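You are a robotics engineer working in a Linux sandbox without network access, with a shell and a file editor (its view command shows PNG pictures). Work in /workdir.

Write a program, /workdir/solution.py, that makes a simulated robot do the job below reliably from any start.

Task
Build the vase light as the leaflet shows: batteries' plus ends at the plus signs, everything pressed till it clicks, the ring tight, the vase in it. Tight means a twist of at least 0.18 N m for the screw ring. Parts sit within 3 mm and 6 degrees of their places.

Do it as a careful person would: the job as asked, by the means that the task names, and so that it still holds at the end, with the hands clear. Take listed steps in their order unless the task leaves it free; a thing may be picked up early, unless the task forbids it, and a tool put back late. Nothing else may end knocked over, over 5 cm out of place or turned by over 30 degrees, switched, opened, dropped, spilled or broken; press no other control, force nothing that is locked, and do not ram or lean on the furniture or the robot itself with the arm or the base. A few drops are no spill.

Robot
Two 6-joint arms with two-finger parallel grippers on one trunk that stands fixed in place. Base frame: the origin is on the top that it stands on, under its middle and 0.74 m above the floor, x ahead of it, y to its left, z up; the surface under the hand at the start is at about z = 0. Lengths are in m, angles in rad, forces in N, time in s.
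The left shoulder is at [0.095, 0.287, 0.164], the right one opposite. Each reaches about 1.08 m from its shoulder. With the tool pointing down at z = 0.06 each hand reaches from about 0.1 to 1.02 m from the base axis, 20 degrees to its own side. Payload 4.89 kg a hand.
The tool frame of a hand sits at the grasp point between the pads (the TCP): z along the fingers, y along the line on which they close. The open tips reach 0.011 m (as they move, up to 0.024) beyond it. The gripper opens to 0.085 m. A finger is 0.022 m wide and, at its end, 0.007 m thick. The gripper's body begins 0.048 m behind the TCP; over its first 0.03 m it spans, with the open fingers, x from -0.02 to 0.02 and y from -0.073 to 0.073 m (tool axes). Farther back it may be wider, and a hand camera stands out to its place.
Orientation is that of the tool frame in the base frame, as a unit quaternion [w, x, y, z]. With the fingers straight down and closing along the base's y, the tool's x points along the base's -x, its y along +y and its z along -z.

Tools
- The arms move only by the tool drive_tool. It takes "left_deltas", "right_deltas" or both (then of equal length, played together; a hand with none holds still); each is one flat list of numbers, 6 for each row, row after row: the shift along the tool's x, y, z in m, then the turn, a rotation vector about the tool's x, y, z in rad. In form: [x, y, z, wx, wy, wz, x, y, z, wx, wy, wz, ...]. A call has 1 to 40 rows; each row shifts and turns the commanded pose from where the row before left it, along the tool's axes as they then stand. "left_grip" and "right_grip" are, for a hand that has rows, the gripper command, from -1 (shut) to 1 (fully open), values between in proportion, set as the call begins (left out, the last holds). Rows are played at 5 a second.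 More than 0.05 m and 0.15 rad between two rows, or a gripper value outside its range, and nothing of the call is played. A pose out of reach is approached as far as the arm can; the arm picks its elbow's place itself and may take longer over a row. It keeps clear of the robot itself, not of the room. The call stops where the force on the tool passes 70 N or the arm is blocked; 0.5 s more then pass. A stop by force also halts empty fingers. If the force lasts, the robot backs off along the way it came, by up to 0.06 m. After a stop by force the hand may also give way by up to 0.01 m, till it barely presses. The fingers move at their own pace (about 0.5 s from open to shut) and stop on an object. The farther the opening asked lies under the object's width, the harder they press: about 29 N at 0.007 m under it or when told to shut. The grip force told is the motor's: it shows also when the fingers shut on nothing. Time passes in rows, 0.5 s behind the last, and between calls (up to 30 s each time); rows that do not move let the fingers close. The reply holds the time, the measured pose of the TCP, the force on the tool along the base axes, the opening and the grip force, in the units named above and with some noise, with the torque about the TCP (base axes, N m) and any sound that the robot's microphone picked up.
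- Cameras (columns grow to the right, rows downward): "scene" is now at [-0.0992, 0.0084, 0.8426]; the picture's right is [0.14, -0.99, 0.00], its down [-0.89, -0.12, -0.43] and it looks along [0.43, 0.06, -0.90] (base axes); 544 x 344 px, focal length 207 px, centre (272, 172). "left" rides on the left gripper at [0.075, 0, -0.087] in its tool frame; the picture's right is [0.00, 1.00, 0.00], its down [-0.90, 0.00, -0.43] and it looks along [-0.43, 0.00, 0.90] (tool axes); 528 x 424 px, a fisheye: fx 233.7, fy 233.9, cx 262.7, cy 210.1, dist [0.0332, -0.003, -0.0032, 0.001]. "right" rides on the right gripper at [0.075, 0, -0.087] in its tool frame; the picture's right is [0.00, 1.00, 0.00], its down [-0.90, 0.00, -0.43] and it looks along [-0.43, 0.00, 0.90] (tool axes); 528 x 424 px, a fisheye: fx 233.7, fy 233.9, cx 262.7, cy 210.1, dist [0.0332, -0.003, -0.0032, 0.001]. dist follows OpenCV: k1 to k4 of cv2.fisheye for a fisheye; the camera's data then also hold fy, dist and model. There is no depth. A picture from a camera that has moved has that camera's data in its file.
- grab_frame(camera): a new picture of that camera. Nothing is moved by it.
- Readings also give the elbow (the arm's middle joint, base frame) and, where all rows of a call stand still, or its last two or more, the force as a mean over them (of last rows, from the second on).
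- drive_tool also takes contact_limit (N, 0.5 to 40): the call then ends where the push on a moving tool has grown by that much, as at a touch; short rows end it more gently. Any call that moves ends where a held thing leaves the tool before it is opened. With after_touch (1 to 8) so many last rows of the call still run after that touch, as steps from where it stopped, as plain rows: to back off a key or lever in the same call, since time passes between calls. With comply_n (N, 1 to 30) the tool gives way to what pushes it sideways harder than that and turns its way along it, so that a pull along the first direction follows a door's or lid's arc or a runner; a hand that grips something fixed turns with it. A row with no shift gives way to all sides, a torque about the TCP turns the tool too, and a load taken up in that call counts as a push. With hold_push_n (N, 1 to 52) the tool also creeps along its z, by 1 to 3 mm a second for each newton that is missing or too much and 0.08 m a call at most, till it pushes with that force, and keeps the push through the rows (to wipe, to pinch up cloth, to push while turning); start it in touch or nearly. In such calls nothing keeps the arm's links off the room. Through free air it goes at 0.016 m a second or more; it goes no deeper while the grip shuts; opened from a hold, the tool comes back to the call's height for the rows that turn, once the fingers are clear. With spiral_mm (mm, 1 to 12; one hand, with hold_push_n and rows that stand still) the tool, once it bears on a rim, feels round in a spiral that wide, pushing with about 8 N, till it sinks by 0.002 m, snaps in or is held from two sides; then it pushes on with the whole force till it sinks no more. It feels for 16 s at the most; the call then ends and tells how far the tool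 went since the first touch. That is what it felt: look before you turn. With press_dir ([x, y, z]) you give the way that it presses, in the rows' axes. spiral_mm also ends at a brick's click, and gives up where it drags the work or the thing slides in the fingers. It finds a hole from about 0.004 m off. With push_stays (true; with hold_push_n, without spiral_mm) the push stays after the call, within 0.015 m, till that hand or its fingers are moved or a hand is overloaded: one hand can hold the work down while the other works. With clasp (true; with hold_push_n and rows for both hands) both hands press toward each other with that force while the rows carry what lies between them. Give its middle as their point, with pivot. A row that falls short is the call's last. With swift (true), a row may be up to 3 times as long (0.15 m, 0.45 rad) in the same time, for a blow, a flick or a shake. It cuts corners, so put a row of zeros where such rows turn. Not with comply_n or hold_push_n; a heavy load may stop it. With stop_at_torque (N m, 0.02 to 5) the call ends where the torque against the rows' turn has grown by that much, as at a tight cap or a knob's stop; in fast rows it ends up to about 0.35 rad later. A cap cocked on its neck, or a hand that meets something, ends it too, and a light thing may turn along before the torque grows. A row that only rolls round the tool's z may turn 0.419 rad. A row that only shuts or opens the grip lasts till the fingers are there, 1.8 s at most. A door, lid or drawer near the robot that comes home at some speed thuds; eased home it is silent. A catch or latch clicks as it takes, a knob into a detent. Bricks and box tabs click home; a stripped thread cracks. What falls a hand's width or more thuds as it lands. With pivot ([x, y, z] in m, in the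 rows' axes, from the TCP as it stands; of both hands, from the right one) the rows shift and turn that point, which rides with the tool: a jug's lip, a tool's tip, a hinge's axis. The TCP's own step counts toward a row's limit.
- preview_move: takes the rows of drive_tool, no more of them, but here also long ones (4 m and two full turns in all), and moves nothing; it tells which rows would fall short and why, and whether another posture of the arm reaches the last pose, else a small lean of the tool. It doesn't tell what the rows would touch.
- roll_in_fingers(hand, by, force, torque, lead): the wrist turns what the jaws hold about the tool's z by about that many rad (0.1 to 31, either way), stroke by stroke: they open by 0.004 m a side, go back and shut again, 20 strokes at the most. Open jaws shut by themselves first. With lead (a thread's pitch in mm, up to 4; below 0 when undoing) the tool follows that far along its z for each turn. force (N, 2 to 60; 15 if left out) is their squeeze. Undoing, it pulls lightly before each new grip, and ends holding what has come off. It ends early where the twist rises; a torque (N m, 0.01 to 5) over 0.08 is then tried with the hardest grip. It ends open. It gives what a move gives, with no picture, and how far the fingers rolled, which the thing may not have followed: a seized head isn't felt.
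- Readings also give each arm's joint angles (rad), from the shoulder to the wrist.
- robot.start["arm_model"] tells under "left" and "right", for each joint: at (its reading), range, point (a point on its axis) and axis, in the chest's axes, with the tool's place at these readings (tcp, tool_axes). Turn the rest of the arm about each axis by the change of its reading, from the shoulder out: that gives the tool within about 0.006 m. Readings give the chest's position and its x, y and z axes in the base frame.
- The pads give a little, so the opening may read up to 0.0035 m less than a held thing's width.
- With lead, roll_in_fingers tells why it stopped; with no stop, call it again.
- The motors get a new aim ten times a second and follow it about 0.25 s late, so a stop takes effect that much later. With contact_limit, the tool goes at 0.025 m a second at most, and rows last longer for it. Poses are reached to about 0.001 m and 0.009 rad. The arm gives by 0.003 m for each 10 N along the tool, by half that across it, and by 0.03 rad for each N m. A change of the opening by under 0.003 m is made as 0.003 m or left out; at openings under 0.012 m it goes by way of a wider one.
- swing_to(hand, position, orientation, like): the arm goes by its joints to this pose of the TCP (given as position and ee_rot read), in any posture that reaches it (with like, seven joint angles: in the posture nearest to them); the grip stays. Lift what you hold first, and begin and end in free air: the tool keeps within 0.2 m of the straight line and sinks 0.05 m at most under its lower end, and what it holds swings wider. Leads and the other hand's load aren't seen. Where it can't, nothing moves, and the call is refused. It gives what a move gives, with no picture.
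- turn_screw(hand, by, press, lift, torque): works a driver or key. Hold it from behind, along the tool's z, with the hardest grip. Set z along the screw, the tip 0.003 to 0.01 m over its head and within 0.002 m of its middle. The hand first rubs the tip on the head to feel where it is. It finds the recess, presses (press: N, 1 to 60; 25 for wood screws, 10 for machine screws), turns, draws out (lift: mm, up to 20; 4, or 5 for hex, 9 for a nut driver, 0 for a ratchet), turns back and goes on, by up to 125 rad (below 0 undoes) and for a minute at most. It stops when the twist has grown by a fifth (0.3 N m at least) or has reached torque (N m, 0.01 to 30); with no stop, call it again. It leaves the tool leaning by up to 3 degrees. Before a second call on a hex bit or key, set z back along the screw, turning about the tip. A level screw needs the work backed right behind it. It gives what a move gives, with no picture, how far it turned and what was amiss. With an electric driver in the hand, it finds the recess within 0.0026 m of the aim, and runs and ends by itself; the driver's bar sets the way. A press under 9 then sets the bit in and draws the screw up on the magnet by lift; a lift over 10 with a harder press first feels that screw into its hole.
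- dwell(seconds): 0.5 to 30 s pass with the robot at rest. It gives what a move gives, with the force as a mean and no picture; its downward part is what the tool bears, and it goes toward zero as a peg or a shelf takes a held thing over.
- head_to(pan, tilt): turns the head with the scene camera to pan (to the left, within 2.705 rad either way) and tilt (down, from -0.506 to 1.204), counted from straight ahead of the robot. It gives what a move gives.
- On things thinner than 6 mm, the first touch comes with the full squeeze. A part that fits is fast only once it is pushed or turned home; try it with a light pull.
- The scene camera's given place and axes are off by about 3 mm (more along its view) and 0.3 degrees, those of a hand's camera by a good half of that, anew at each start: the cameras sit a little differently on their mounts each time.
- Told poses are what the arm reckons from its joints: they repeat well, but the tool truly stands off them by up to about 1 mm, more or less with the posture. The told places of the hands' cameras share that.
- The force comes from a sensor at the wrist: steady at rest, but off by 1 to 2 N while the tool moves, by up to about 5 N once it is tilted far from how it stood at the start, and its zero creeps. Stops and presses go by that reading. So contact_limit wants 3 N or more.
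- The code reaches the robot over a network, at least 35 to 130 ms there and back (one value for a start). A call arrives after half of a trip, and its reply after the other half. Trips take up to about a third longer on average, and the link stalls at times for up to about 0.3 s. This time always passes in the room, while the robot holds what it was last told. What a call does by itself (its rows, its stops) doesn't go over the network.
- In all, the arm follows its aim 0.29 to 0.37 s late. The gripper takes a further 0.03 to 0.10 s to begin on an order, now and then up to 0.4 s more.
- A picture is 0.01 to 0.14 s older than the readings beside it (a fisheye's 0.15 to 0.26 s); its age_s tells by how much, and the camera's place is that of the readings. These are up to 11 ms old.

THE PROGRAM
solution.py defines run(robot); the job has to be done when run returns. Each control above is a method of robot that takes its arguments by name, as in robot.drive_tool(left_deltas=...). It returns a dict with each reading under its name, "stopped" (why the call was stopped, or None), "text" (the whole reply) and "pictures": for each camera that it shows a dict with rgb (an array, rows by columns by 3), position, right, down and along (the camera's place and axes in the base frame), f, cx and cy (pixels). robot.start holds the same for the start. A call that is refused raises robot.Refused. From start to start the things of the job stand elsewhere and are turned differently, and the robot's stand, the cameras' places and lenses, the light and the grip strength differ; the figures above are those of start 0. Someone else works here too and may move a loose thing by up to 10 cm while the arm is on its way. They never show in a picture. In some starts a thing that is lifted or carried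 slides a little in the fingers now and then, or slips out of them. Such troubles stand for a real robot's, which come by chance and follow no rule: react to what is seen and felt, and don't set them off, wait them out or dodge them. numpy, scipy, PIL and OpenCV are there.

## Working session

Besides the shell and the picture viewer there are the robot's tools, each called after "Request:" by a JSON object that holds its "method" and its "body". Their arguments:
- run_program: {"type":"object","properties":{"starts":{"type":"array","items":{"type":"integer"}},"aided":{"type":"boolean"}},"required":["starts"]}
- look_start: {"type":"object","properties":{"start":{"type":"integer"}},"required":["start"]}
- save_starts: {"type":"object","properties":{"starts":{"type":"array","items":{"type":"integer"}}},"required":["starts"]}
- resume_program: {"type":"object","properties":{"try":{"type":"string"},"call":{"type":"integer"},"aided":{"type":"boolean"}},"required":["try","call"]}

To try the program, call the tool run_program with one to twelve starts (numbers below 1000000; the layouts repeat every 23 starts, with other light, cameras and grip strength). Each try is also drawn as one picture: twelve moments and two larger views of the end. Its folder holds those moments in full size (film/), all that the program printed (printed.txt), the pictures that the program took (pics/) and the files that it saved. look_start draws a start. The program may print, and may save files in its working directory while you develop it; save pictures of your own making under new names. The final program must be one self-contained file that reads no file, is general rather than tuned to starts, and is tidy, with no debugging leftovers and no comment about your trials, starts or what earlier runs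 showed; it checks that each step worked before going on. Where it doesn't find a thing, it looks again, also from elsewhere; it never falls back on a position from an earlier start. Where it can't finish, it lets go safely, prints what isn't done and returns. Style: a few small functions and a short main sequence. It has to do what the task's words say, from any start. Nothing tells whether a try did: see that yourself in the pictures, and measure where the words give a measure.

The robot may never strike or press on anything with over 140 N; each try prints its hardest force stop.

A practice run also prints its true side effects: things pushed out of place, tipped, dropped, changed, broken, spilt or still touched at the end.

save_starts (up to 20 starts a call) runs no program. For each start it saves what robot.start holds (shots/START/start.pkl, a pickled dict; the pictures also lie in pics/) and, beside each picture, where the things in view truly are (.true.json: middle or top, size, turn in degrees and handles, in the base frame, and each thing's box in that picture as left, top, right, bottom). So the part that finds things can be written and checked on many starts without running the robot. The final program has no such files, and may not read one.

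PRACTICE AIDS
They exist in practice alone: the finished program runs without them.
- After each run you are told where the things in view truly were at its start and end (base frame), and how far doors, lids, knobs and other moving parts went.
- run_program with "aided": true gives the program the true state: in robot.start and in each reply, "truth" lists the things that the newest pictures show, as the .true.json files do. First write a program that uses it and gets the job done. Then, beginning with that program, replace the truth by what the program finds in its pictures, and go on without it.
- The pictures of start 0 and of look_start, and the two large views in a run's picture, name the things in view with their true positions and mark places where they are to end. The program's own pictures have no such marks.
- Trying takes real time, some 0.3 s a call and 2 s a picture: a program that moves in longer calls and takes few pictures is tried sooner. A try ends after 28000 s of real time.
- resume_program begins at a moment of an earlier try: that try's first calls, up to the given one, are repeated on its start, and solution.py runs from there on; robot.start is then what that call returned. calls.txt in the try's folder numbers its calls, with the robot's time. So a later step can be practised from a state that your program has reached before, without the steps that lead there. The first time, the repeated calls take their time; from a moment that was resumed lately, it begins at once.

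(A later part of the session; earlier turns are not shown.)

```bash
cd /workdir; ls; wc -l src/*.py; cat src/a_head.py src/b_kit.py src/c_body.py
```

```text
dev
log.txt
pics
runs
shots
solution.py
src
src_v1
start0
tab.py
   68 src/a_head.py
   46 src/b_kit.py
   94 src/c_body.py
  276 src/d_see.py
  113 src/d_z_room.py
  223 src/e_arm.py
  297 src/f_job.py
 1117 total
"""Builds the vase light: batteries, cover, lamp puck, diffuser cap, screw ring, knob and vase.

Lengths are in m, angles in rad, forces in N. A pose is a 4 x 4 matrix in the base frame; a
thing's own frame lies under its middle, with x along its length.
"""
from dataclasses import dataclass, replace
from functools import cache, cached_property
from itertools import product

import cv2
import numpy as np
from numpy.linalg import inv, norm
from scipy.ndimage import map_coordinates
from scipy.sparse.csgraph import dijkstra
from scipy.spatial import ConvexHull
from scipy.spatial.distance import cdist
from scipy.spatial.transform import Rotation


class Trouble(Exception):
    """A step did not work."""


# ---------------------------------------------------------------------------- poses

RANDOM = np.random.default_rng(0)
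UP = np.array([0.0, 0.0, 1.0])
TOOL_DOWN = np.diag([-1.0, 1.0, -1.0, 1.0])


def frame(position, rotation):
    result = np.zeros(rotation.shape[:-2] + (4, 4))
    result[..., :3, :3], result[..., :3, 3], result[..., 3, 3] = rotation, position, 1.0
    return result


def pose(x=0.0, y=0.0, z=0.0, yaw=0.0, pitch=0.0):
    return frame([x, y, z], Rotation.from_euler("ZY", [yaw, pitch]).as_matrix())


def spins(count):
    return np.array([pose(yaw=yaw) for yaw in np.linspace(0, 2 * np.pi, count, endpoint=False)])


def transformed(by, points):
    return points @ np.swapaxes(by[..., :3, :3], -1, -2) + by[..., None, :3, 3]


def step_between(a, b):
    """The shift and the rotation vector that lead from pose a to pose b, along a's axes."""
    change = inv(a) @ b
    return np.concatenate([change[..., :3, 3], Rotation.from_matrix(change[..., :3, :3]).as_rotvec()], -1)


def stepped(a, step):
    return a @ frame(step[..., :3], Rotation.from_rotvec(step[..., 3:]).as_matrix())


def line(a, b, spacing=0.04):
    """Poses along the straight way from a to b, without a."""
    step = step_between(a, b)
    count = int(max(norm(step[:3]) / spacing, norm(step[3:]) / 0.14)) + 1
    return stepped(a, np.outer(np.arange(1, count + 1) / count, step))


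def apart(a, b):
    return norm(a[:2, 3] - b[:2, 3])

# ---------------------------------------------------------------------------- the kit

@dataclass(frozen=True)
class Part:
    name: str
    size: tuple             # length, width, height
    corner: float           # radius of the outline's corners
    grip_at: tuple          # where the TCP stands to hold it
    handle: tuple           # length and width of what the fingers close on
    seat: tuple = ()        # x, y, z and yaw of its place, in the plinth's frame
    rests: float = 0        # how high over its place it rests before it is pressed or screwed in

    @property
    def kind(self):
        return self.name.split()[-1]

    @property
    def is_round(self):
        return self.size[0] == self.size[1]

    def width_in(self, grip):
        return norm(grip[:2, 1] * self.handle)

    def opening_for(self, grip):
        return self.width_in(grip) + 0.018

    def on(self, plinth):
        return plinth @ pose(*self.seat)


COLLAR, SHAFT, BAY = (0.062, 0.012), (0.012, -0.036), (-0.052, 0.012)
PLINTH = Part("plinth", (0.2, 0.11, 0.03), 0.008, (*COLLAR, 0.054), (0.044, 0.044))
# A battery's x points to its plus end.
BATTERY = Part("first battery", (0.05, 0.014, 0.014), 0, (0, 0, 0.028), (0.05, 0.014), (-0.068, 0.012, 0.012, np.pi / 2), 0.004)
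SECOND_BATTERY = replace(BATTERY, name="second battery", seat=(-0.036, 0.012, 0.012, np.pi / 2))
COVER = Part("battery cover", (0.086, 0.061, 0.019), 0.004, (0, 0, 0.032), (0.03, 0.014), (*BAY, 0.027), 0.0015)
PUCK = Part("lamp puck", (0.032, 0.032, 0.023), 0.016, (0, 0, 0.037), (0.032, 0.032), (*COLLAR, 0.03), 0.009)
CAP = Part("diffuser cap", (0.041, 0.041, 0.015), 0.0205, (0, 0, 0.026), (0.041, 0.041), (*COLLAR, 0.042))
RING = Part("screw ring", (0.056, 0.056, 0.032), 0.028, (0, 0, 0.028), (0.055, 0.055), (*COLLAR, 0.036), 0.004)
KNOB = Part("dimmer knob", (0.022, 0.022, 0.017), 0.011, (0, 0, 0.027), (0.021, 0.021), (*SHAFT, 0.03), 0.0015)
VASE = Part("vase", (0.056, 0.056, 0.115), 0.028, (0, 0, 0.11), (0.034, 0.034), (*COLLAR, 0.06))
STEPS = [BATTERY, SECOND_BATTERY, COVER, PUCK, CAP, RING, KNOB, VASE]
THREAD_PITCH, THREAD_ANGLE = 0.002, 4 * np.pi
IN_HOLDER = 0.008   # how high the batteries lie in their holder
LEAFLET_LEAN = pose(pitch=0.52)


# ---------------------------------------------------------------------------- the robot's shape

SIDE = {"left": 1, "right": -1}
UPPER_ARM, FOREARM, WRIST_STEP, WRIST_ASIDE, HAND_LENGTH = 0.425, 0.392, 0.1, 0.134, 0.242
FINGERTIPS = 0.024  # how far the shut fingers reach beyond the TCP
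# Joints are counted as: heading, lift, elbow, and the hand's pitch, tilt and roll.
JOINT_LOW = np.array([-2.9, -1.5, 0.3, -1.0, -1.0, -2.9])
JOINT_HIGH = np.array([2.9, 1.8, 2.73, 1.0, 1.0, 2.9])
JOINT_COST = np.array([1.0, 0.8, 0.6, 0.5, 0.5, 0.3])
COLUMN, TRUNK, HAND = slice(0, 3), slice(0, 13), slice(24, None)  # groups of an arm's spheres


def shoulder_of(hand):
    return np.array([0.06, 0.42 * SIDE[hand], 0.164])


def joints_at(hand, tools):
    """The joints, elbow up, that reach these poses of the TCP; NaN where there are none."""
    wrist = tools[..., :3, 3] - HAND_LENGTH * tools[..., :3, 2] - shoulder_of(hand)
    with np.errstate(invalid="ignore"):
        out = np.sqrt(wrist[..., 0] ** 2 + wrist[..., 1] ** 2 - WRIST_ASIDE ** 2)
        heading = np.angle((wrist[..., 0] + 1j * wrist[..., 1]) * (np.nan_to_num(out) + 1j * SIDE[hand] * WRIST_ASIDE))
        turned = Rotation.from_euler("z", -heading) * Rotation.from_matrix((tools @ TOOL_DOWN)[..., :3, :3])
        pitch, tilt, roll = turned.as_euler("YXZ").T
        ahead, above = out - WRIST_STEP * np.cos(pitch), wrist[..., 2] + WRIST_STEP * np.sin(pitch)
        elbow = np.arccos((ahead ** 2 + above ** 2 - UPPER_ARM ** 2 - FOREARM ** 2) / (2 * UPPER_ARM * FOREARM))
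    lift = np.arctan2(ahead, above) - np.arctan2(FOREARM * np.sin(elbow), UPPER_ARM + FOREARM * np.cos(elbow))
    return np.stack([heading, lift, elbow, pitch, tilt, roll], -1)


def hand_spheres(opening, load):
    """Rows of x, y, z and radius that cover the gripper, its camera and its load, in the tool's frame."""
    spheres = [(0, 0, z, 0.042) for z in (-0.26, -0.22, -0.18, -0.14, -0.1)]
    spheres += [(0.075, 0, -0.1, 0.028), (0.04, 0, -0.115, 0.025), (-0.04, 0, -0.125, 0.025)]
    for side in (-1, 1):
        pad = side * opening / 2
        spheres += [(0, side * 0.052, -0.064, 0.022), (0, pad + side * 0.016, -0.035, 0.018),
                    (0, pad + side * 0.004, -0.008, 0.013), (0, pad + side * 0.002, 0.012, 0.012)]
    if load:
        radius = max(load.size[:2]) / 2
        spheres += [(0, 0, load.grip_at[2] - share * load.size[2], radius) for share in (0.3, 0.6)]
    return np.array(spheres)


def arm_shape(hand, joints, opening=0.085, load=None):
    """For each row of joints: the TCP's pose, and spheres that cover the whole arm."""
    heading, lift, elbow, pitch = (joints[:, i, None] for i in range(4))
    ahead = np.hstack([np.cos(heading), np.sin(heading), 0 * heading])
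    inward = SIDE[hand] * np.cross(ahead, UP)
    shoulder = shoulder_of(hand) + 0 * ahead
    bend = shoulder + UPPER_ARM * (ahead * np.sin(lift) + UP * np.cos(lift))
    wrist = bend + FOREARM * (ahead * np.sin(lift + elbow) + UP * np.cos(lift + elbow))
    knee = wrist + WRIST_ASIDE * inward
    flange = knee + WRIST_STEP * (ahead * np.cos(pitch) - UP * np.sin(pitch))
    axes = (Rotation.from_euler("z", joints[:, 0]) * Rotation.from_euler("YXZ", joints[:, 3:])).as_matrix() @ TOOL_DOWN[:3, :3]
    tools = frame(flange + HAND_LENGTH * axes[..., 2], axes)
    links = [(shoulder - 0.13 * UP, shoulder, 0.064, 3),
             (shoulder + 0.05 * inward, shoulder + 0.158 * inward, 0.06, 3),
             (shoulder + 0.138 * inward, bend + 0.138 * inward, 0.054, 7),
             (bend + 0.03 * inward, bend + 0.16 * inward, 0.06, 3),
             (bend, wrist, 0.043, 8),
             (wrist - 0.03 * inward, knee, 0.042, 4),
             (knee, flange, 0.042, 3)]
    covers = hand_spheres(opening, load)
    centres = [np.linspace(a, b, count, axis=1) for a, b, _, count in links] + [transformed(tools, covers[:, :3])]
    radii = np.concatenate([[radius] * count for *_, radius, count in links] + [covers[:, 3]])
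    return tools, np.dstack([np.hstack(centres), np.tile(radii, (len(joints), 1))])


def gap_to_spheres(spheres, others):
    """For each set of spheres, the smallest gap to the others (one set for all, or one for each)."""
    a, b = spheres[..., :3], others[..., :3]
    squared = (a * a).sum(-1)[..., None] + (b * b).sum(-1)[..., None, :] - 2 * a @ np.swapaxes(b, -1, -2)
    return (np.sqrt(np.abs(squared)) - spheres[..., 3, None] - others[..., None, :, 3]).min((-1, -2))


def gap_to_blocks(spheres, blocks):
    """The same for blocks, each given by the pose of its foot, its size and its corner radius."""
    gap = np.full(len(spheres), np.inf)
    for foot, size, corner in blocks:
        half = np.array(size) / 2
        outside = np.abs(transformed(inv(foot), spheres[..., :3]) - half * UP) - half + [corner, corner, 0]
        sideways = norm(np.maximum(outside[..., :2], 0), axis=-1) - corner
        distance = np.hypot(np.maximum(sideways, 0), np.maximum(outside[..., 2], 0))
        gap = np.minimum(gap, (distance - spheres[..., 3]).min(-1))
    return gap


CAMERA_POST = [(pose(), (0.095, 0.095, 0.09), 0.047),
               (pose(-0.025, 0, 0.085), (0.2, 0.056, 0.018), 0.0),
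               (pose(0, 0, 0.1, pitch=-0.24), (0.05, 0.04, 0.28), 0.02),
               (pose(-0.07, 0, 0.35, pitch=-0.1), (0.07, 0.05, 0.6), 0.025)]
```

```bash
cd /workdir; cat src/d_see.py
```

```text
# ---------------------------------------------------------------------------- how things look

# The middle and the spread of each colour, as logarithms of brightness, red/green and green/blue over the table's.
COLOURS = {"wood": ((-0.1, 0.0, 0.0), (0.3, 0.035, 0.05)),
           "walnut": ((-0.56, 0.07, -0.11), (0.25, 0.04, 0.045)),
           "slate": ((-0.9, -0.17, -0.31), (0.3, 0.05, 0.07)),
           "white": ((0.35, -0.15, -0.27), (0.25, 0.04, 0.06)),
           "cream": ((0.25, -0.11, -0.17), (0.18, 0.03, 0.045)),
           "yellow": ((0.34, 0.01, 0.8), (0.2, 0.06, 0.35)),
           "brass": ((-0.35, 0.12, 0.85), (0.5, 0.07, 0.32)),
           "orange": ((-0.06, 0.38, 0.5), (0.25, 0.12, 0.35)),
           "green": ((-0.3, -0.85, -0.05), (0.5, 0.25, 0.15))}


def slab(length, width, corner, *heights, at=(0, 0)):
    """Points round a rectangle with rounded corners, at each of the heights."""
    angles = (np.arange(48) + 0.5) * np.pi / 24
    ways = np.c_[np.cos(angles), np.sin(angles)]
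    outline = corner * ways + np.sign(ways) * [length / 2 - corner, width / 2 - corner] + at
    return np.vstack([np.insert(outline, 2, z, axis=1) for z in heights])


def lathe(*profile, at=(0, 0)):
    """Points on a round body, given by pairs of radius and height."""
    return np.vstack([slab(2 * radius, 2 * radius, radius, z, at=at) for radius, z in profile])


def rod(start, end):
    """The upper half of a stretch of a battery."""
    points = transformed(pose(z=0.007, pitch=np.pi / 2), lathe((0.0069, start), (0.0069, end)))
    return points[points[:, 2] > 0.0045]


# A shape is a list of convex solids, each with its colour if it has a sure one.
SHAPES = {
    "plinth": [("walnut", slab(0.1992, 0.1096, 0.008, 0.0, 0.029)),
               (None, slab(0.08, 0.0537, 0, 0.029, at=BAY)),
               ("brass", lathe((0.0229, 0.029), (0.0229, 0.0402), at=COLLAR)),
               (None, lathe((0.0172, 0.0402), at=COLLAR))],
    "battery": [("green", rod(-0.0244, 0.0085)), ("white", rod(0.0085, 0.0228))],
    "cover": [("slate", slab(0.0854, 0.0608, 0.004, 0.0052))],
    "puck": [("white", lathe((0.0158, 0.021))), ("yellow", lathe((0.0067, 0.0228)))],
    "cap": [("white", lathe((0.0204, 0.0), (0.0204, 0.014)))],
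    "ring": [("brass", lathe((0.0272, 0.0), (0.0272, 0.0316))), (None, lathe((0.0134, 0.0225)))],
    "knob": [("cream", lathe((0.0109, 0.0), (0.0108, 0.0119), (0.0086, 0.0148)))],
    "vase": [("orange", lathe((0.019, 0.005), (0.0258, 0.025), (0.0282, 0.035), (0.0281, 0.045), (0.025, 0.06), (0.0186, 0.075)))],
}
OPEN_FINGERS = [(None, np.vstack([slab(0.0198, 0.0068, 0, -0.0261, 0.0098, at=(0, side * 0.0453)),
                                  [[0.0099, side * 0.0535, z] for z in (-0.0261, -0.0037)]])) for side in (-1, 1)]
BALL = lathe(*[(np.cos(angle), np.sin(angle)) for angle in np.linspace(-1.4, 1.4, 9)])[::3]


@cache
def looks_of(part, fitted=()):
    """The shapes of a part and of those fitted on it, and its marks: for each colour, points that show it from above."""
    shapes = [SHAPES[part.kind]] + [[(colour, transformed(pose(*other.seat), points)) for colour, points in SHAPES[other.kind]]
                                    for other in fitted if other.kind != "battery"]
    solids = [solid for shape in shapes for solid in shape]
    height = solids[0][1][:, 2].max()
    margin = 0.004 + 0.35 * height
    spots = RANDOM.uniform(-1, 1, (30000, 2)) * (np.array(part.size[:2]) / 2 + 2 * margin)
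    inside = np.array([-(np.insert(spots, 2, 1, axis=1) @ ConvexHull(points[:, :2]).equations.T).max(1) for _, points in solids])
    marks = [(colour, spots[(inside[k] > 0.0015) & (inside[k + 1:] < -0.0005).all(0)], np.percentile(points[:, 2], 75))
             for k, (colour, points) in enumerate(solids) if colour]
    marks.append(("wood", spots[abs(inside.max(0) + margin) < 0.001], height / 2))
    return shapes, [(colour, np.insert(chosen[:40], 2, z, axis=1)) for colour, chosen, z in marks if len(chosen) > 30]


# ---------------------------------------------------------------------------- pictures

CELL = 0.005
TABLE_GRID = np.stack(np.meshgrid(np.arange(-0.5, 1.1, CELL), np.arange(-1.0, 1.3, CELL), [0.0], indexing="ij"), -1)[:, :, 0]


def blurred(image, sigma):
    return cv2.GaussianBlur(image.astype(np.float32), (0, 0), sigma)


def told_camera(shot):
    return frame(shot["position"], Rotation.from_matrix(np.array([shot[k] for k in ("right", "down", "along")]).T).as_matrix())


class Picture:
    """One picture, with the camera's pose and a mask of the pixels that none of the screening solids covers."""

    def __init__(self, shot, camera, screens=()):
        self.shot, self.camera = shot, camera
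        self.rgb = blurred(shot["rgb"], 0.7)
        rows, columns = np.indices(self.rgb.shape[:2])
        self.open = np.float32(np.hypot(columns - shot["cx"], rows - shot["cy"]) < (255 if "dist" in shot else np.inf))
        for points in screens:
            self.hide(self.open, points)

    def pixels(self, points):
        x, y, z = np.moveaxis(transformed(inv(self.camera), points), -1, 0)
        shot = self.shot
        if "dist" in shot:
            angle = np.minimum(np.arctan2(np.hypot(x, y), z), 1.7)
            scale = angle * np.polyval([*shot["dist"][::-1], 1], angle ** 2) / (np.hypot(x, y) + 1e-12)
        else:
            scale = 1 / np.maximum(z, 0.01)
        return np.stack([shot["cx"] + shot["f"] * x * scale, shot["cy"] + shot.get("fy", shot["f"]) * y * scale], -1) - 0.5

    def sample(self, image, points):
        """The image's values where these points (rows by columns by 3) appear; 0 outside of it."""
        return cv2.remap(image, self.pixels(points).astype(np.float32), None, cv2.INTER_LINEAR)

    def outline(self, points):
        """Points on a convex solid, a few pixels apart, that make its outline in this picture."""
        sights = points - self.camera[:3, 3]
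        middle = (sights / norm(sights, axis=1)[:, None]).mean(0)
        flat = sights @ np.linalg.svd(middle[None])[2][1:].T / np.maximum(sights @ middle, 1e-4)[:, None]
        hull = cv2.convexHull(np.float32(flat), returnPoints=False)[:, 0]
        corners = points[np.append(hull, hull[0])]
        along = np.append(0, np.cumsum(norm(np.diff(self.pixels(corners), axis=0), axis=1)))
        stops = np.linspace(0, along[-1], int(np.clip(along[-1] / 3, 16, 300)), endpoint=False)
        return np.stack([np.interp(stops, along, axis) for axis in corners.T], -1)

    def hide(self, mask, points):
        if (transformed(inv(self.camera), points)[:, 2] > 0).any():
            cv2.fillPoly(mask, [np.int32(np.round(self.pixels(self.outline(points)).clip(-5000, 5000)))], 0)

    @cached_property
    def shows(self):
        """For each colour, how well each pixel agrees with it; light and cast are taken from the bare table nearby."""
        red, green, blue = np.log(blurred(self.shot["rgb"], 1.0) + 4).transpose(2, 0, 1)
        colour = np.dstack([(red + green) / 2, red - green, green - blue])
        below = self.sample(colour * self.open[..., None], TABLE_GRID[110:200, 100:380]).reshape(-1, 3)
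        warm = below[(below[:, 1] > 0.03) & (below[:, 2] > 0.15)]
        local = typical = np.median(warm[warm[:, 0] > np.percentile(warm[:, 0], 70) - 0.4], axis=0)
        for spread in ([0.6, 0.1, 0.13], [0.35, 0.08, 0.11]):
            wood = (norm((colour - local) / spread, axis=2) < 1) * self.open
            small = cv2.resize(np.dstack([colour, self.open]) * wood[..., None], None, fx=0.125, fy=0.125, interpolation=cv2.INTER_AREA)
            small = blurred(small, 2.5) + 0.05 * blurred(small, 8) + 1e-4 * np.append(typical, 1)
            local = cv2.resize(small[..., :3] / small[..., 3:], wood.shape[::-1])
        return {name: np.float32(1 / (1 + (norm((colour - local - middle) / spread, axis=2) / 2) ** 6))
                for name, (middle, spread) in COLOURS.items()}

    def map_of(self, colour, height=0.0):
        return self.sample(self.shows[colour] * self.open, TABLE_GRID + height * UP)

    def likeness(self, marks, places):
        """How well the picture agrees with the marks at each of these poses, from 0 to 1; what is hidden counts half."""
        scores = []
        for colour, points in marks:
            image = np.dstack([self.shows[colour] * self.open, self.open])
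            shown, free = np.vstack([self.sample(image, transformed(some, points)).mean(1)
                                     for some in np.array_split(places, len(places) // 20000 + 1)]).T
            scores.append((shown + 0.04) / (free + 0.08))
        return np.prod(scores, 0) ** (1 / len(marks))

    def in_view(self, marks, place):
        return self.sample(self.open, transformed(place, np.vstack([points for _, points in marks]))[None]).mean()

    def edges_near(self, points, free, reach):
        """For a solid's outline where it is free: rows of its point, the edge's pixel, normal and steepness."""
        ring = self.outline(points)
        at = self.pixels(ring)
        normals = (np.roll(at, 1, 0) - np.roll(at, -1, 0))[:, ::-1] * [1, -1]
        normals /= norm(normals, axis=1)[:, None] + 1e-9
        offsets = np.arange(-reach, reach + 0.1, 0.2)
        across = (at[:, None] + offsets[:, None] * normals[:, None]).T[::-1]
        profile = np.stack([map_coordinates(self.rgb[..., c], across, prefilter=False) for c in range(3)], -1)
        slope = np.gradient(profile, offsets, axis=0)
        change = np.dstack([np.cross(profile, slope) / norm(profile.mean(0) + 1, axis=1)[:, None], 0.2 * slope])
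        steep = norm(np.roll(change, 1, 1) + change + np.roll(change, -1, 1), axis=2)   # hue counts, shading hardly
        best = offsets[np.argmax(steep * np.exp(-0.1 * (offsets[:, None] / reach) ** 2), 0)]
        at_foot = ring[:, 2] < points[:, 2].min() + 0.1 * np.ptp(points[:, 2]) - 1e-4   # where its shadow blurs the edge
        rows = np.c_[ring, at + best[:, None] * normals, normals, steep.max(0) * (abs(best) < reach - 0.1)]
        return rows[~at_foot & map_coordinates(free, across, order=0).all(0)]

    def match_edges(self, shapes, place, reach):
        """The same for shapes at this pose, of which the later ones hide the earlier ones."""
        free, found = self.open.copy(), []
        for shape in reversed(shapes):
            found += [self.edges_near(transformed(place, points), free, reach) for _, points in shape]
            self.hide(free, transformed(place, np.vstack([points for _, points in shape])))
        return np.vstack(found)

    def fit(self, shapes, place, give):
        """Steps the pose, each way by about give, till the outlines lie on edges; also gives the share that then does."""
        ways = np.diag(give)[np.array(give) > 0]
        values, unit = np.zeros(len(ways)), np.eye(len(ways))
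        for reach in (7, 4, 2):
            matched_at = stepped(place, values @ ways)
            edges = self.match_edges(shapes, matched_at, reach)
            is_edge = edges[:, 7] > 2

            def misses(values):
                points = transformed(stepped(place, values @ ways) @ inv(matched_at), edges[:, :3])
                return ((self.pixels(points) - edges[:, 3:5]) * edges[:, 5:7]).sum(1)

            slopes = np.array([misses(values + 0.01 * one) - misses(values) for one in unit]) / 0.01
            for _ in range(5):
                miss = misses(values)
                weighted = slopes * is_edge / (1 + (4 * miss / reach) ** 2)
                values = values - np.linalg.solve(weighted @ slopes.T + unit, weighted @ miss + values)
        return stepped(place, values @ ways), (is_edge & (abs(misses(values)) < 1)).sum() / max(len(edges), 12)


def nudges(shift, turn):
    steps = np.linspace(-1, 1, 7)
    grid = sorted(product(steps * shift, steps * shift, np.unique(steps * turn)), key=lambda step: norm(step * np.array([1, 1, 0.05])))
    return np.array([pose(x, y, yaw=yaw) for x, y, yaw in grid])


def candidates(spots, turns):
    return (frame(spots, np.tile(np.eye(3), (len(spots), 1, 1)))[:, None] @ turns).reshape(-1, 4, 4)


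def find_part(picture, part, looks, guesses):
    """The pose, at or near one of the guesses, at which the picture shows the part; None if it doesn't."""
    shapes, marks = looks
    turn = 0 if part.is_round else 0.1
    tries = guesses[picture.likeness(marks, guesses).argmax()] @ nudges(0.006, turn)
    scores = picture.likeness(marks, tries)
    if scores.max() < 0.45:
        return None
    place = tries[np.argmax(scores > scores.max() - 0.02)]
    if part.kind == "battery":  # in its holder, or on the table
        height = picture.fit(shapes, place, [0.004, 0.004, 0.004, 0, 0, turn])[0][2, 3]
        place[2, 3] = IN_HOLDER * (height > IN_HOLDER / 2)
    place, support = picture.fit(shapes, place, [0.004, 0.004, 0, 0, 0, turn])
    picture.last=(picture.likeness(marks, place[None])[0], support)
    return place if support > 0.55 and picture.likeness(marks, place[None])[0] > 0.55 else None


def search_picture(picture, part, looks, taken):
    """The same for all of the table that the camera looks down on, but for the blocks that are taken."""
    colour, points = looks[1][0]
    shown = blurred(picture.map_of(colour, points[0, 2]), 0.2 * part.size[1] / CELL)
    among_wood = blurred(picture.map_of("wood"), 0.6 * part.size[0] / CELL) > 0.2
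    steeply = norm(TABLE_GRID[..., :2] - picture.camera[:2, 3], axis=2) < 0.9 * picture.camera[2, 3]
    stride = 1 if part.is_round or part.kind == "battery" else 2
    spots = TABLE_GRID[::stride, ::stride][((shown > 0.25) & among_wood & steeply)[::stride, ::stride]]
    spots = spots[gap_to_blocks(np.insert(spots + 0.01 * UP, 3, 0, axis=1)[:, None], taken) > 0.003]
    spots[:, 2] = IN_HOLDER * (part.kind == "battery")
    return find_part(picture, part, looks, candidates(spots, spins(1 if part.is_round else 36))) if len(spots) else None


def find_table(picture):
    """The pose of the table's far left corner; x points away from the robot, y to the left."""
    wood = np.uint8(picture.map_of("wood") > 0.5)
    wood = cv2.morphologyEx(cv2.medianBlur(wood, 3), cv2.MORPH_OPEN, np.ones((9, 9), np.uint8))
    _, labels, stats, _ = cv2.connectedComponentsWithStats(wood)
    points = TABLE_GRID[(stats[labels, cv2.CC_STAT_AREA] > 800) & (wood > 0)][::5, :2]
    yaws = np.radians(np.arange(-70, 70, 0.5))
    yaw = yaws[np.argmin([np.ptp(points @ [np.cos(yaw), np.sin(yaw)]) for yaw in yaws])]
    return pose(yaw=yaw) @ pose(*(points @ pose(yaw=yaw)[:2, :2]).max(0))


def find_leaflet(picture, table):
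    """The pose of the middle of the leaflet's foot, x pointing to its back; None if it isn't seen."""
    def on_sheet(across, up):
        return transformed(LEAFLET_LEAN, np.array([[0, y, z] for y in across for z in up]))

    along = np.linspace(-0.2, 0.2, 30)
    marks = [("white", on_sheet(along, [0.01])), ("white", on_sheet([-0.203, 0.203], np.linspace(0.01, 0.2, 12))),
             ("wood", on_sheet(along, [-0.015])), ("wood", on_sheet([-0.226, 0.226], np.linspace(-0.01, 0.06, 8)))]
    at_foot = (blurred(picture.map_of("white"), 3) > 0.15) & (blurred(picture.map_of("wood"), 3) > 0.2)
    turns = np.array([frame([0, 0, 0], table[:3, :3]) @ pose(yaw=yaw) for yaw in np.linspace(-0.5, 0.5, 21)])
    tries = candidates(TABLE_GRID[::2, ::2][at_foot[::2, ::2]], turns)
    scores = picture.likeness(marks, tries)
    picture.last=scores.max()
    return tries[scores.argmax()] if scores.max() > 0.5 else None


def find_mount(shot, told):
    """The camera's true pose in the tool's frame, from where the open fingers show; also the share of them that does."""
    picture = Picture(shot, np.eye(4))
    fingers = [(colour, transformed(inv(told), points)) for colour, points in OPEN_FINGERS]
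    fits = [picture.fit([fingers], pose(0, y, z), [0.001, 0.001, 0.002, 0.002, 0.002, 0.002])
            for y, z in [(0, 0), (-0.002, 0), (0.002, 0), (0, -0.003), (0, 0.003)]]
    step, support = max(fits, key=lambda fit: fit[1])
    return told @ inv(step), support
```

```bash
cd /workdir; cat src/d_z_room.py src/e_arm.py
```

```text
# ---------------------------------------------------------------------------- what stands where

class Room:
    def __init__(self, robot):
        self.robot = robot
        self.arms = []
        self.table = self.leaflet = None
        self.places = {}        # part: its pose, for those that stand somewhere known
        self.last_seen = {}
        self.fitted = []
        self.bare = np.zeros(TABLE_GRID.shape[:2], bool)
        self.holder = self.bare.copy()      # where the batteries' holder stands, which looks like wood

    def blocks(self, without=()):
        fixed = [(self.table @ pose(0.52, 0, -1), (1.0, 6.0, 3.0), 0.0),                  # the wall behind the table
                 (self.table @ pose(0, 0.8, -1), (6.0, 1.0, 3.0), 0.0),                   # the window beside it
                 (self.leaflet @ pose(pitch=0.52) @ pose(0.05), (0.1, 0.43, 0.31), 0.0)]
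        places = dict(self.places)
        if PLINTH in places and PLINTH not in without:
            places.update({part: part.on(places[PLINTH]) for part in self.fitted})
        return CAMERA_POST + fixed + [(place, part.size, part.corner) for part, place in places.items() if part not in without]

    def is_bare(self, spot, part, margin):
        radius = np.hypot(*part.size[:2]) / 2 + margin
        nearby = norm(TABLE_GRID - spot[:3, 3], axis=2) < radius
        ball = np.array([[[*spot[:2, 3], 0.01, radius]]])
        return nearby.any() and self.bare[nearby].mean() > 0.98 and gap_to_blocks(ball, self.blocks())[0] > 0

    def can_slide(self, way):
        """Whether the plinth stays on the bare table and off all things as it goes through these poses."""
        rim = np.array([[x, y, 0.015] for x in np.linspace(-0.1, 0.1, 9) for y in np.linspace(-0.055, 0.055, 5)])
        points = transformed(np.array([self.places[PLINTH], *way]), rim)
        spheres = np.insert(points, 3, 0.0, axis=2)
        gaps = gap_to_blocks(spheres, self.blocks(without=[PLINTH]))
        left_behind = np.abs(transformed(inv(self.places[PLINTH]), points[-1])[:, :2]) > [0.125, 0.08]
        cells = np.round((points[-1, left_behind.any(1), :2] - TABLE_GRID[0, 0, :2]) / CELL).astype(int)
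        return gaps[1:].min() > min(gaps[0], 0.035) - 0.002 and self.bare[tuple(cells.T)].all()

    def picture(self, arm=None):
        camera = arm.hand if arm else "scene"
        shot = self.robot.grab_frame(camera=camera)["pictures"][camera]
        picture = Picture(shot, np.vstack([a.spheres()[0] for a in self.arms]), arm.mount if arm else None)
        self.bare = (self.bare | (picture.sample(picture.wood, TABLE_GRID) > 0.9)) & ~self.holder
        for part, place in self.places.items():
            if part.kind == "battery" and 0.004 < place[2, 3] < 0.01:
                self.holder |= norm(TABLE_GRID - place[:3, 3], axis=2) < 0.05
        return picture

    def lost(self, part, tool):
        self.places.pop(part, None)
        self.last_seen[part] = tool

    def views_of(self, arm, point, heights):
        """Poses of the TCP from which its camera looks down on the point, their joints, and how well each does."""
        cameras = np.array([pose(point[0, 3] + x, point[1, 3] + y, z) for z in heights
                            for x in np.linspace(-0.1, 0.1, 5) for y in np.linspace(-0.1, 0.1, 5)])
        tools = (cameras[:, None] @ spins(12) @ TOOL_DOWN @ pose(-0.04)).reshape(-1, 4, 4)
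        joints = joints_at(arm.hand, tools)
        off = norm((tools @ pose(0.04))[:, :2, 3] - point[:2, 3], axis=1)
        fine = (arm.clearance(joints, self.blocks(), 0.085, arm.load) > 0.015) & (joints[:, 2] > 0.6)
        return tools, np.nan_to_num(joints), np.where(fine, -10 * off, -np.inf)

    def look_at(self, arms, point):
        """Takes a picture from high over this point, with the hand that gets there best."""
        options = []
        for arm in arms:
            tools, joints, merit = self.views_of(arm, point, (0.3, 0.36))
            merit -= norm((joints - joints_at(arm.hand, arm.aim)) * JOINT_COST, axis=1)
            options.append((merit.max(), arm, tools[merit.argmax()]))
        merit, arm, tool = max(options, key=lambda option: option[0])
        if np.isfinite(merit):
            arm.travel([tool], None if arm.load else 0.085)
            self.notice(self.picture(arm))

    def viewpoints(self):
        return [self.leaflet @ pose(-ahead, left) for ahead, left in
                [(0.26, 0.36), (0.26, -0.08), (0.42, 0.14), (0.1, 0.2), (0.45, 0.5), (0.42, -0.25), (0.05, 0.55)]]

    def survey(self, arms):
        self.arms = arms
        scene = self.picture()
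        self.table = find_table(scene)
        self.leaflet = self.find_leaflet(scene)
        for arm in arms:
            arm.retreat = arm_shape(arm.hand, arm.stands()[-1:])[1][0, TRUNK]
        for point in self.viewpoints()[:2]:
            self.look_at(arms, point)

    def search(self, arms, part):
        points = self.viewpoints()
        if part in self.last_seen:
            points.sort(key=lambda point: apart(point, self.last_seen[part]))
            points.insert(0, self.last_seen[part])
        for point in points:
            if part not in self.places:
                self.look_at(arms, point)
        if part not in self.places:
            raise Trouble(f"the {part.name} is nowhere to be seen")
        return self.places[part]

    def calibrate(self, arm):
        """Measures how the hand's camera sits, from three views of the plinth."""
        pictures = []
        for roll, height in ((-1.5, 0.17), (0, 0.24), (1.5, 0.15)):
            tools, joints, merit = self.views_of(arm, self.places[PLINTH], [height])
            merit -= abs(joints[:, 5] - roll)
            if np.isfinite(merit).any():
                arm.travel([tools[merit.argmax()]], 0.085)
                pictures.append(self.picture(arm))
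        arm.mount = np.zeros(6)



# ---------------------------------------------------------------------------- moving an arm

HOVER, NEAR = 0.15, 0.045  # how far behind its goal the tool stands for a first and a last look
STIFFNESS = 2700
OVER_CLUTTER = (pose(), (4.0, 4.0, 0.11), 0.0)
FOLDS = [(-0.1, 1.7), (-0.5, 1.9), (0.2, 1.3), (-0.15, 2.0), (0.2, 1.65)]  # lift and elbow of a waiting arm


def backed(tool, by):
    return tool @ pose(z=-by)


def approach(tool):
    return np.array([backed(tool, by) for by in np.linspace(HOVER, 0, 5)])


class Arm:
    def __init__(self, robot, hand, room):
        self.robot, self.hand, self.room = robot, hand, room
        self.reading = robot.start
        self.aim = self.tool
        self.opening = self.read("gripper_width")
        self.other = None       # the other arm
        self.load = None        # the part in the fingers
        self.held = None        # its pose in the tool's frame
        self.mount = None       # how the camera truly sits, once measured
        self.clicked = False
        self.barred = np.full((1, 6), np.inf)   # joints that turned out not to be reachable
        self.retreat = None     # its shoulder and upper arm, turned as far out of the other's way as they go

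    def read(self, name):
        return np.array(self.reading[f"{self.hand}_{name}"])

    @property
    def tool(self):
        return frame(self.read("position"), Rotation.from_quat(np.roll(self.read("ee_rot"), -1)).as_matrix())

    def spheres(self, tools=None):
        joints = joints_at(self.hand, self.aim[None] if tools is None else tools)
        return arm_shape(self.hand, joints, self.opening, self.load)[1]

    def drive(self, poses=(), opening=None, rest=0, **options):
        """Plays the poses as rows; tells whether the call was stopped on the way."""
        poses = np.array([self.aim, *poses])
        poses = np.concatenate([poses, poses[[-1] * rest]])
        if opening is not None:
            self.opening = opening
            options[f"{self.hand}_grip"] = float(np.clip(opening / 0.0425 - 1, -1, 1))
        for first in range(0, len(poses) - 1, 40):
            leg = poses[first:first + 41]
            options[f"{self.hand}_deltas"] = step_between(leg[:-1], leg[1:]).ravel().tolist()
            self.reading = self.robot.drive_tool(**options)
            self.clicked |= any(word in self.reading["text"] for word in ("snap", "click"))
            self.aim = leg[-1]
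            if "on the row's line" in self.reading["text"]:
                way = step_between(leg[0], leg[-1])[:3]
                self.aim = stepped(leg[0], np.r_[way * (step_between(leg[0], self.tool)[:3] @ way) / (way @ way), 0, 0, 0])
            elif self.reading["stopped"] or self.falls_short() or "commanded pose" in self.reading["text"]:
                self.aim = self.tool
            if self.reading["stopped"]:
                return True
        return False

    def falls_short(self):
        """Whether the tool stands farther off its aim than the force on it explains."""
        return norm(step_between(self.aim, self.tool)[:3]) > 0.005 + norm(self.read("contact_force")) / STIFFNESS

    def follow(self, poses, opening=None):
        """A move through free air, which has to arrive with its load."""
        for _ in range(2):
            stopped = self.drive(poses, opening, rest=2)
            self.check_grip()
            short = norm(step_between(poses[-1], self.tool)[:3])
            if short < 0.003:
                return
            self.aim, poses = self.tool, line(self.tool, poses[-1])
            if stopped or short > 0.02:
                break
        self.barred = np.vstack([self.barred, joints_at(self.hand, poses[-1])])
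        raise Trouble(f"the {self.hand} hand did not arrive")

    def check_grip(self):
        part = self.load
        if part and abs(self.read("gripper_width") - self.opening) > 0.004:
            self.load = None
            self.room.lost(part, self.tool)
            raise Trouble(f"the {part.name} is not in the fingers")

    def move(self, goal, opening=None):
        self.follow(line(self.aim, goal), opening)

    def rise(self, height):
        """Goes straight up till the TCP is at least this high."""
        if self.aim[2, 3] < height - 0.001:
            self.move(pose(z=height - self.aim[2, 3]) @ self.aim)

    def settle(self, goal):
        """Moves to the goal and takes out the last fraction of a millimetre across the tool."""
        self.move(goal)
        for _ in range(2):
            error = step_between(self.tool, goal)
            if norm(error[:2]) > 0.0004:
                self.move(self.aim @ pose(*error[:2], yaw=error[5]))

    def feel(self, depth, force=5.0, spacing=0.003):
        """Goes straight ahead by up to this depth; tells whether it met this force, and eases off."""
        stopped = self.drive(line(self.aim, backed(self.aim, -depth), spacing), contact_limit=force)
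        push = -self.read("contact_force") @ self.aim[:3, 2]
        if push > 8:
            self.drive([backed(self.aim, (push - 3) / STIFFNESS)])
        return stopped or push > force / 2

    def clearance(self, joints, blocks, opening, load=None, other=None):
        """For each row of joints, the room that the arm has; below 0 where it can't stand so."""
        spheres = arm_shape(self.hand, np.nan_to_num(joints), opening, load)[1]
        other = self.other.retreat if other is None else other
        gaps = [gap_to_blocks(spheres[:, COLUMN.stop:], blocks),
                gap_to_spheres(spheres[:, COLUMN.stop:], other) - 0.02,
                gap_to_spheres(spheres[:, HAND], spheres[:, TRUNK]) - 0.037]
        return np.where(((joints >= JOINT_LOW) & (joints <= JOINT_HIGH)).all(1), np.min(gaps, 0), -1.0)

    def route(self, goal, margin, other):
        """Joint waypoints to the goal that pass over the table's things and by the other spheres, or None."""
        blocks = self.room.blocks()

        def room_at(joints):
            above = gap_to_blocks(arm_shape(self.hand, np.nan_to_num(joints), self.opening, self.load)[1][:, HAND], [OVER_CLUTTER])
            return np.minimum(above, self.clearance(joints, blocks, self.opening, self.load, other))

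        ends = joints_at(self.hand, np.array([self.aim, goal]))
        room_at_ends = room_at(ends)
        if gap_to_spheres(self.spheres(goal[None])[:, COLUMN.stop:], other)[0] < 0.02:
            return None

        def is_clear(joints):
            from_ends = cdist(joints * JOINT_COST, ends * JOINT_COST)
            return room_at(joints) > np.minimum(margin, (room_at_ends - 0.003 + 0.03 * from_ends).min(1))

        vias = ends[RANDOM.integers(2, size=300)] + RANDOM.normal(size=(300, 6)) * [0.6, 0.4, 0.5, 0, 0, 0.8]
        raised = joints_at(self.hand, np.array([pose(z=z) @ tool for z in (0.06, 0.15) for tool in (self.aim, goal)]))
        vias = np.vstack([np.nan_to_num(raised), vias])
        nodes = np.vstack([ends, vias[is_clear(vias)]])
        cost = cdist(nodes * JOINT_COST, nodes * JOINT_COST) + 0.15
        for _ in range(150):
            distance, previous = dijkstra(cost, indices=1, return_predecessors=True)
            if np.isinf(distance[0]):
                break
            path = [0]
            while path[-1] != 1:
                path.append(previous[path[-1]])
            blocked = [(a, b) for a, b in zip(path, path[1:])
                       if not is_clear(np.linspace(nodes[a], nodes[b], int(cost[a, b] / 0.04))).all()]
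            if not blocked:
                return nodes[path]
            for a, b in blocked:
                cost[a, b] = cost[b, a] = np.inf
        return None

    def run_route(self, waypoints, opening=None):
        poses = []
        for a, b in zip(waypoints, waypoints[1:]):
            tools = arm_shape(self.hand, np.linspace(a, b, 400))[0]
            steps = step_between(tools[:-1], tools[1:])
            rows = np.cumsum(np.maximum(norm(steps[:, :3], axis=1) / 0.043, norm(steps[:, 3:], axis=1) / 0.13))
            count = int(rows[-1]) + 1
            poses += [*tools[1 + np.searchsorted(rows, rows[-1] * np.arange(1, count) / count)], tools[-1], tools[-1]]
        self.follow(poses[:-1], opening)

    def stands(self):
        """Rows of joints at which this arm can wait, from turned inward to as far outward as it gets."""
        stands, here = [], joints_at(self.hand, self.aim)
        for heading in np.linspace(-0.8, 2.8, 19) * SIDE[self.hand]:
            folds = np.array([[heading, lift, elbow, 0, 0, here[5]] for lift, elbow in FOLDS])
            free = self.clearance(folds, self.room.blocks(), self.opening, self.load, self.other.spheres()[0, COLUMN]) > 0.012
            if not free.any() and (heading - here[0]) * SIDE[self.hand] > 0:
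                break
            stands += list(folds[free])
        return np.array(stands or [here])

    def stand_aside(self, spheres, wanted=0.06):
        """Takes this arm away from the spheres, if it is nearer than wanted; tells whether it is clear of them."""
        gap = gap_to_spheres(self.spheres(), spheres)[0]
        if gap < wanted:
            stands, other = self.stands(), self.other.spheres()[0]
            tools, shapes = arm_shape(self.hand, stands, self.opening, self.load)
            away = gap_to_spheres(shapes[:, COLUMN.stop:], spheres)
            merit = np.minimum(away, wanted + 0.08) - 0.02 * norm((stands - joints_at(self.hand, self.aim)) * JOINT_COST, axis=1)
            merit += np.minimum(self.clearance(stands, self.room.blocks(), self.opening, self.load, other), 0.05)
            routes = (self.route(tools[i], 0.008, other) for i in np.argsort(-merit)[:5] if away[i] > gap + 0.01)
            waypoints = next((route for route in routes if route is not None), None)
            if waypoints is not None:
                self.run_route(waypoints)
        return gap_to_spheres(self.spheres()[:, COLUMN.stop:], spheres)[0] > 0.025

    def travel(self, tools, opening=None):
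        """Goes to the first of these poses, with the other arm out of the way of them all."""
        needed = joints_at(self.hand, np.array(tools))
        for margin in (0.02, 0.01, 0.005, 0.002):
            spheres = arm_shape(self.hand, needed, self.opening, self.load)[1][:, COLUMN.stop:].reshape(-1, 4)
            if not self.other.stand_aside(spheres):
                self.stand_aside(self.other.spheres()[0], 0.25)
                self.other.stand_aside(spheres)
            waypoints = self.route(tools[0], margin, self.other.spheres()[0])
            if waypoints is not None:
                return self.run_route(waypoints, opening)
            waypoints = self.route(tools[0], margin, self.other.retreat)
            if waypoints is not None:
                needed = np.vstack([needed, *np.linspace(waypoints[:-1], waypoints[1:], 8)])
        self.barred = np.vstack([self.barred, needed[0]])
        raise Trouble(f"the {self.hand} arm finds no free way")

    def rate(self, tools, blocks, opening):
        """How well each of these poses, and the way down to it, suits this arm; -inf if not at all."""
        joints = joints_at(self.hand, np.concatenate([approach(tool) for tool in tools]))
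        room = self.clearance(joints, blocks, opening)
        room[cdist(np.nan_to_num(joints), self.barred).min(1) < 0.15] = -1
        room = room.reshape(len(tools), -1).min(1)
        joints = np.nan_to_num(joints.reshape(len(tools), -1, 6)[:, 0])
        way = norm((joints - joints_at(self.hand, self.aim)) * JOINT_COST, axis=1)
        stretch = np.maximum(1.0 - joints[:, 2], 0)
        return np.where(room > 0.002, np.minimum(room, 0.03) / 0.01 - way - 2 * stretch, -np.inf)
```

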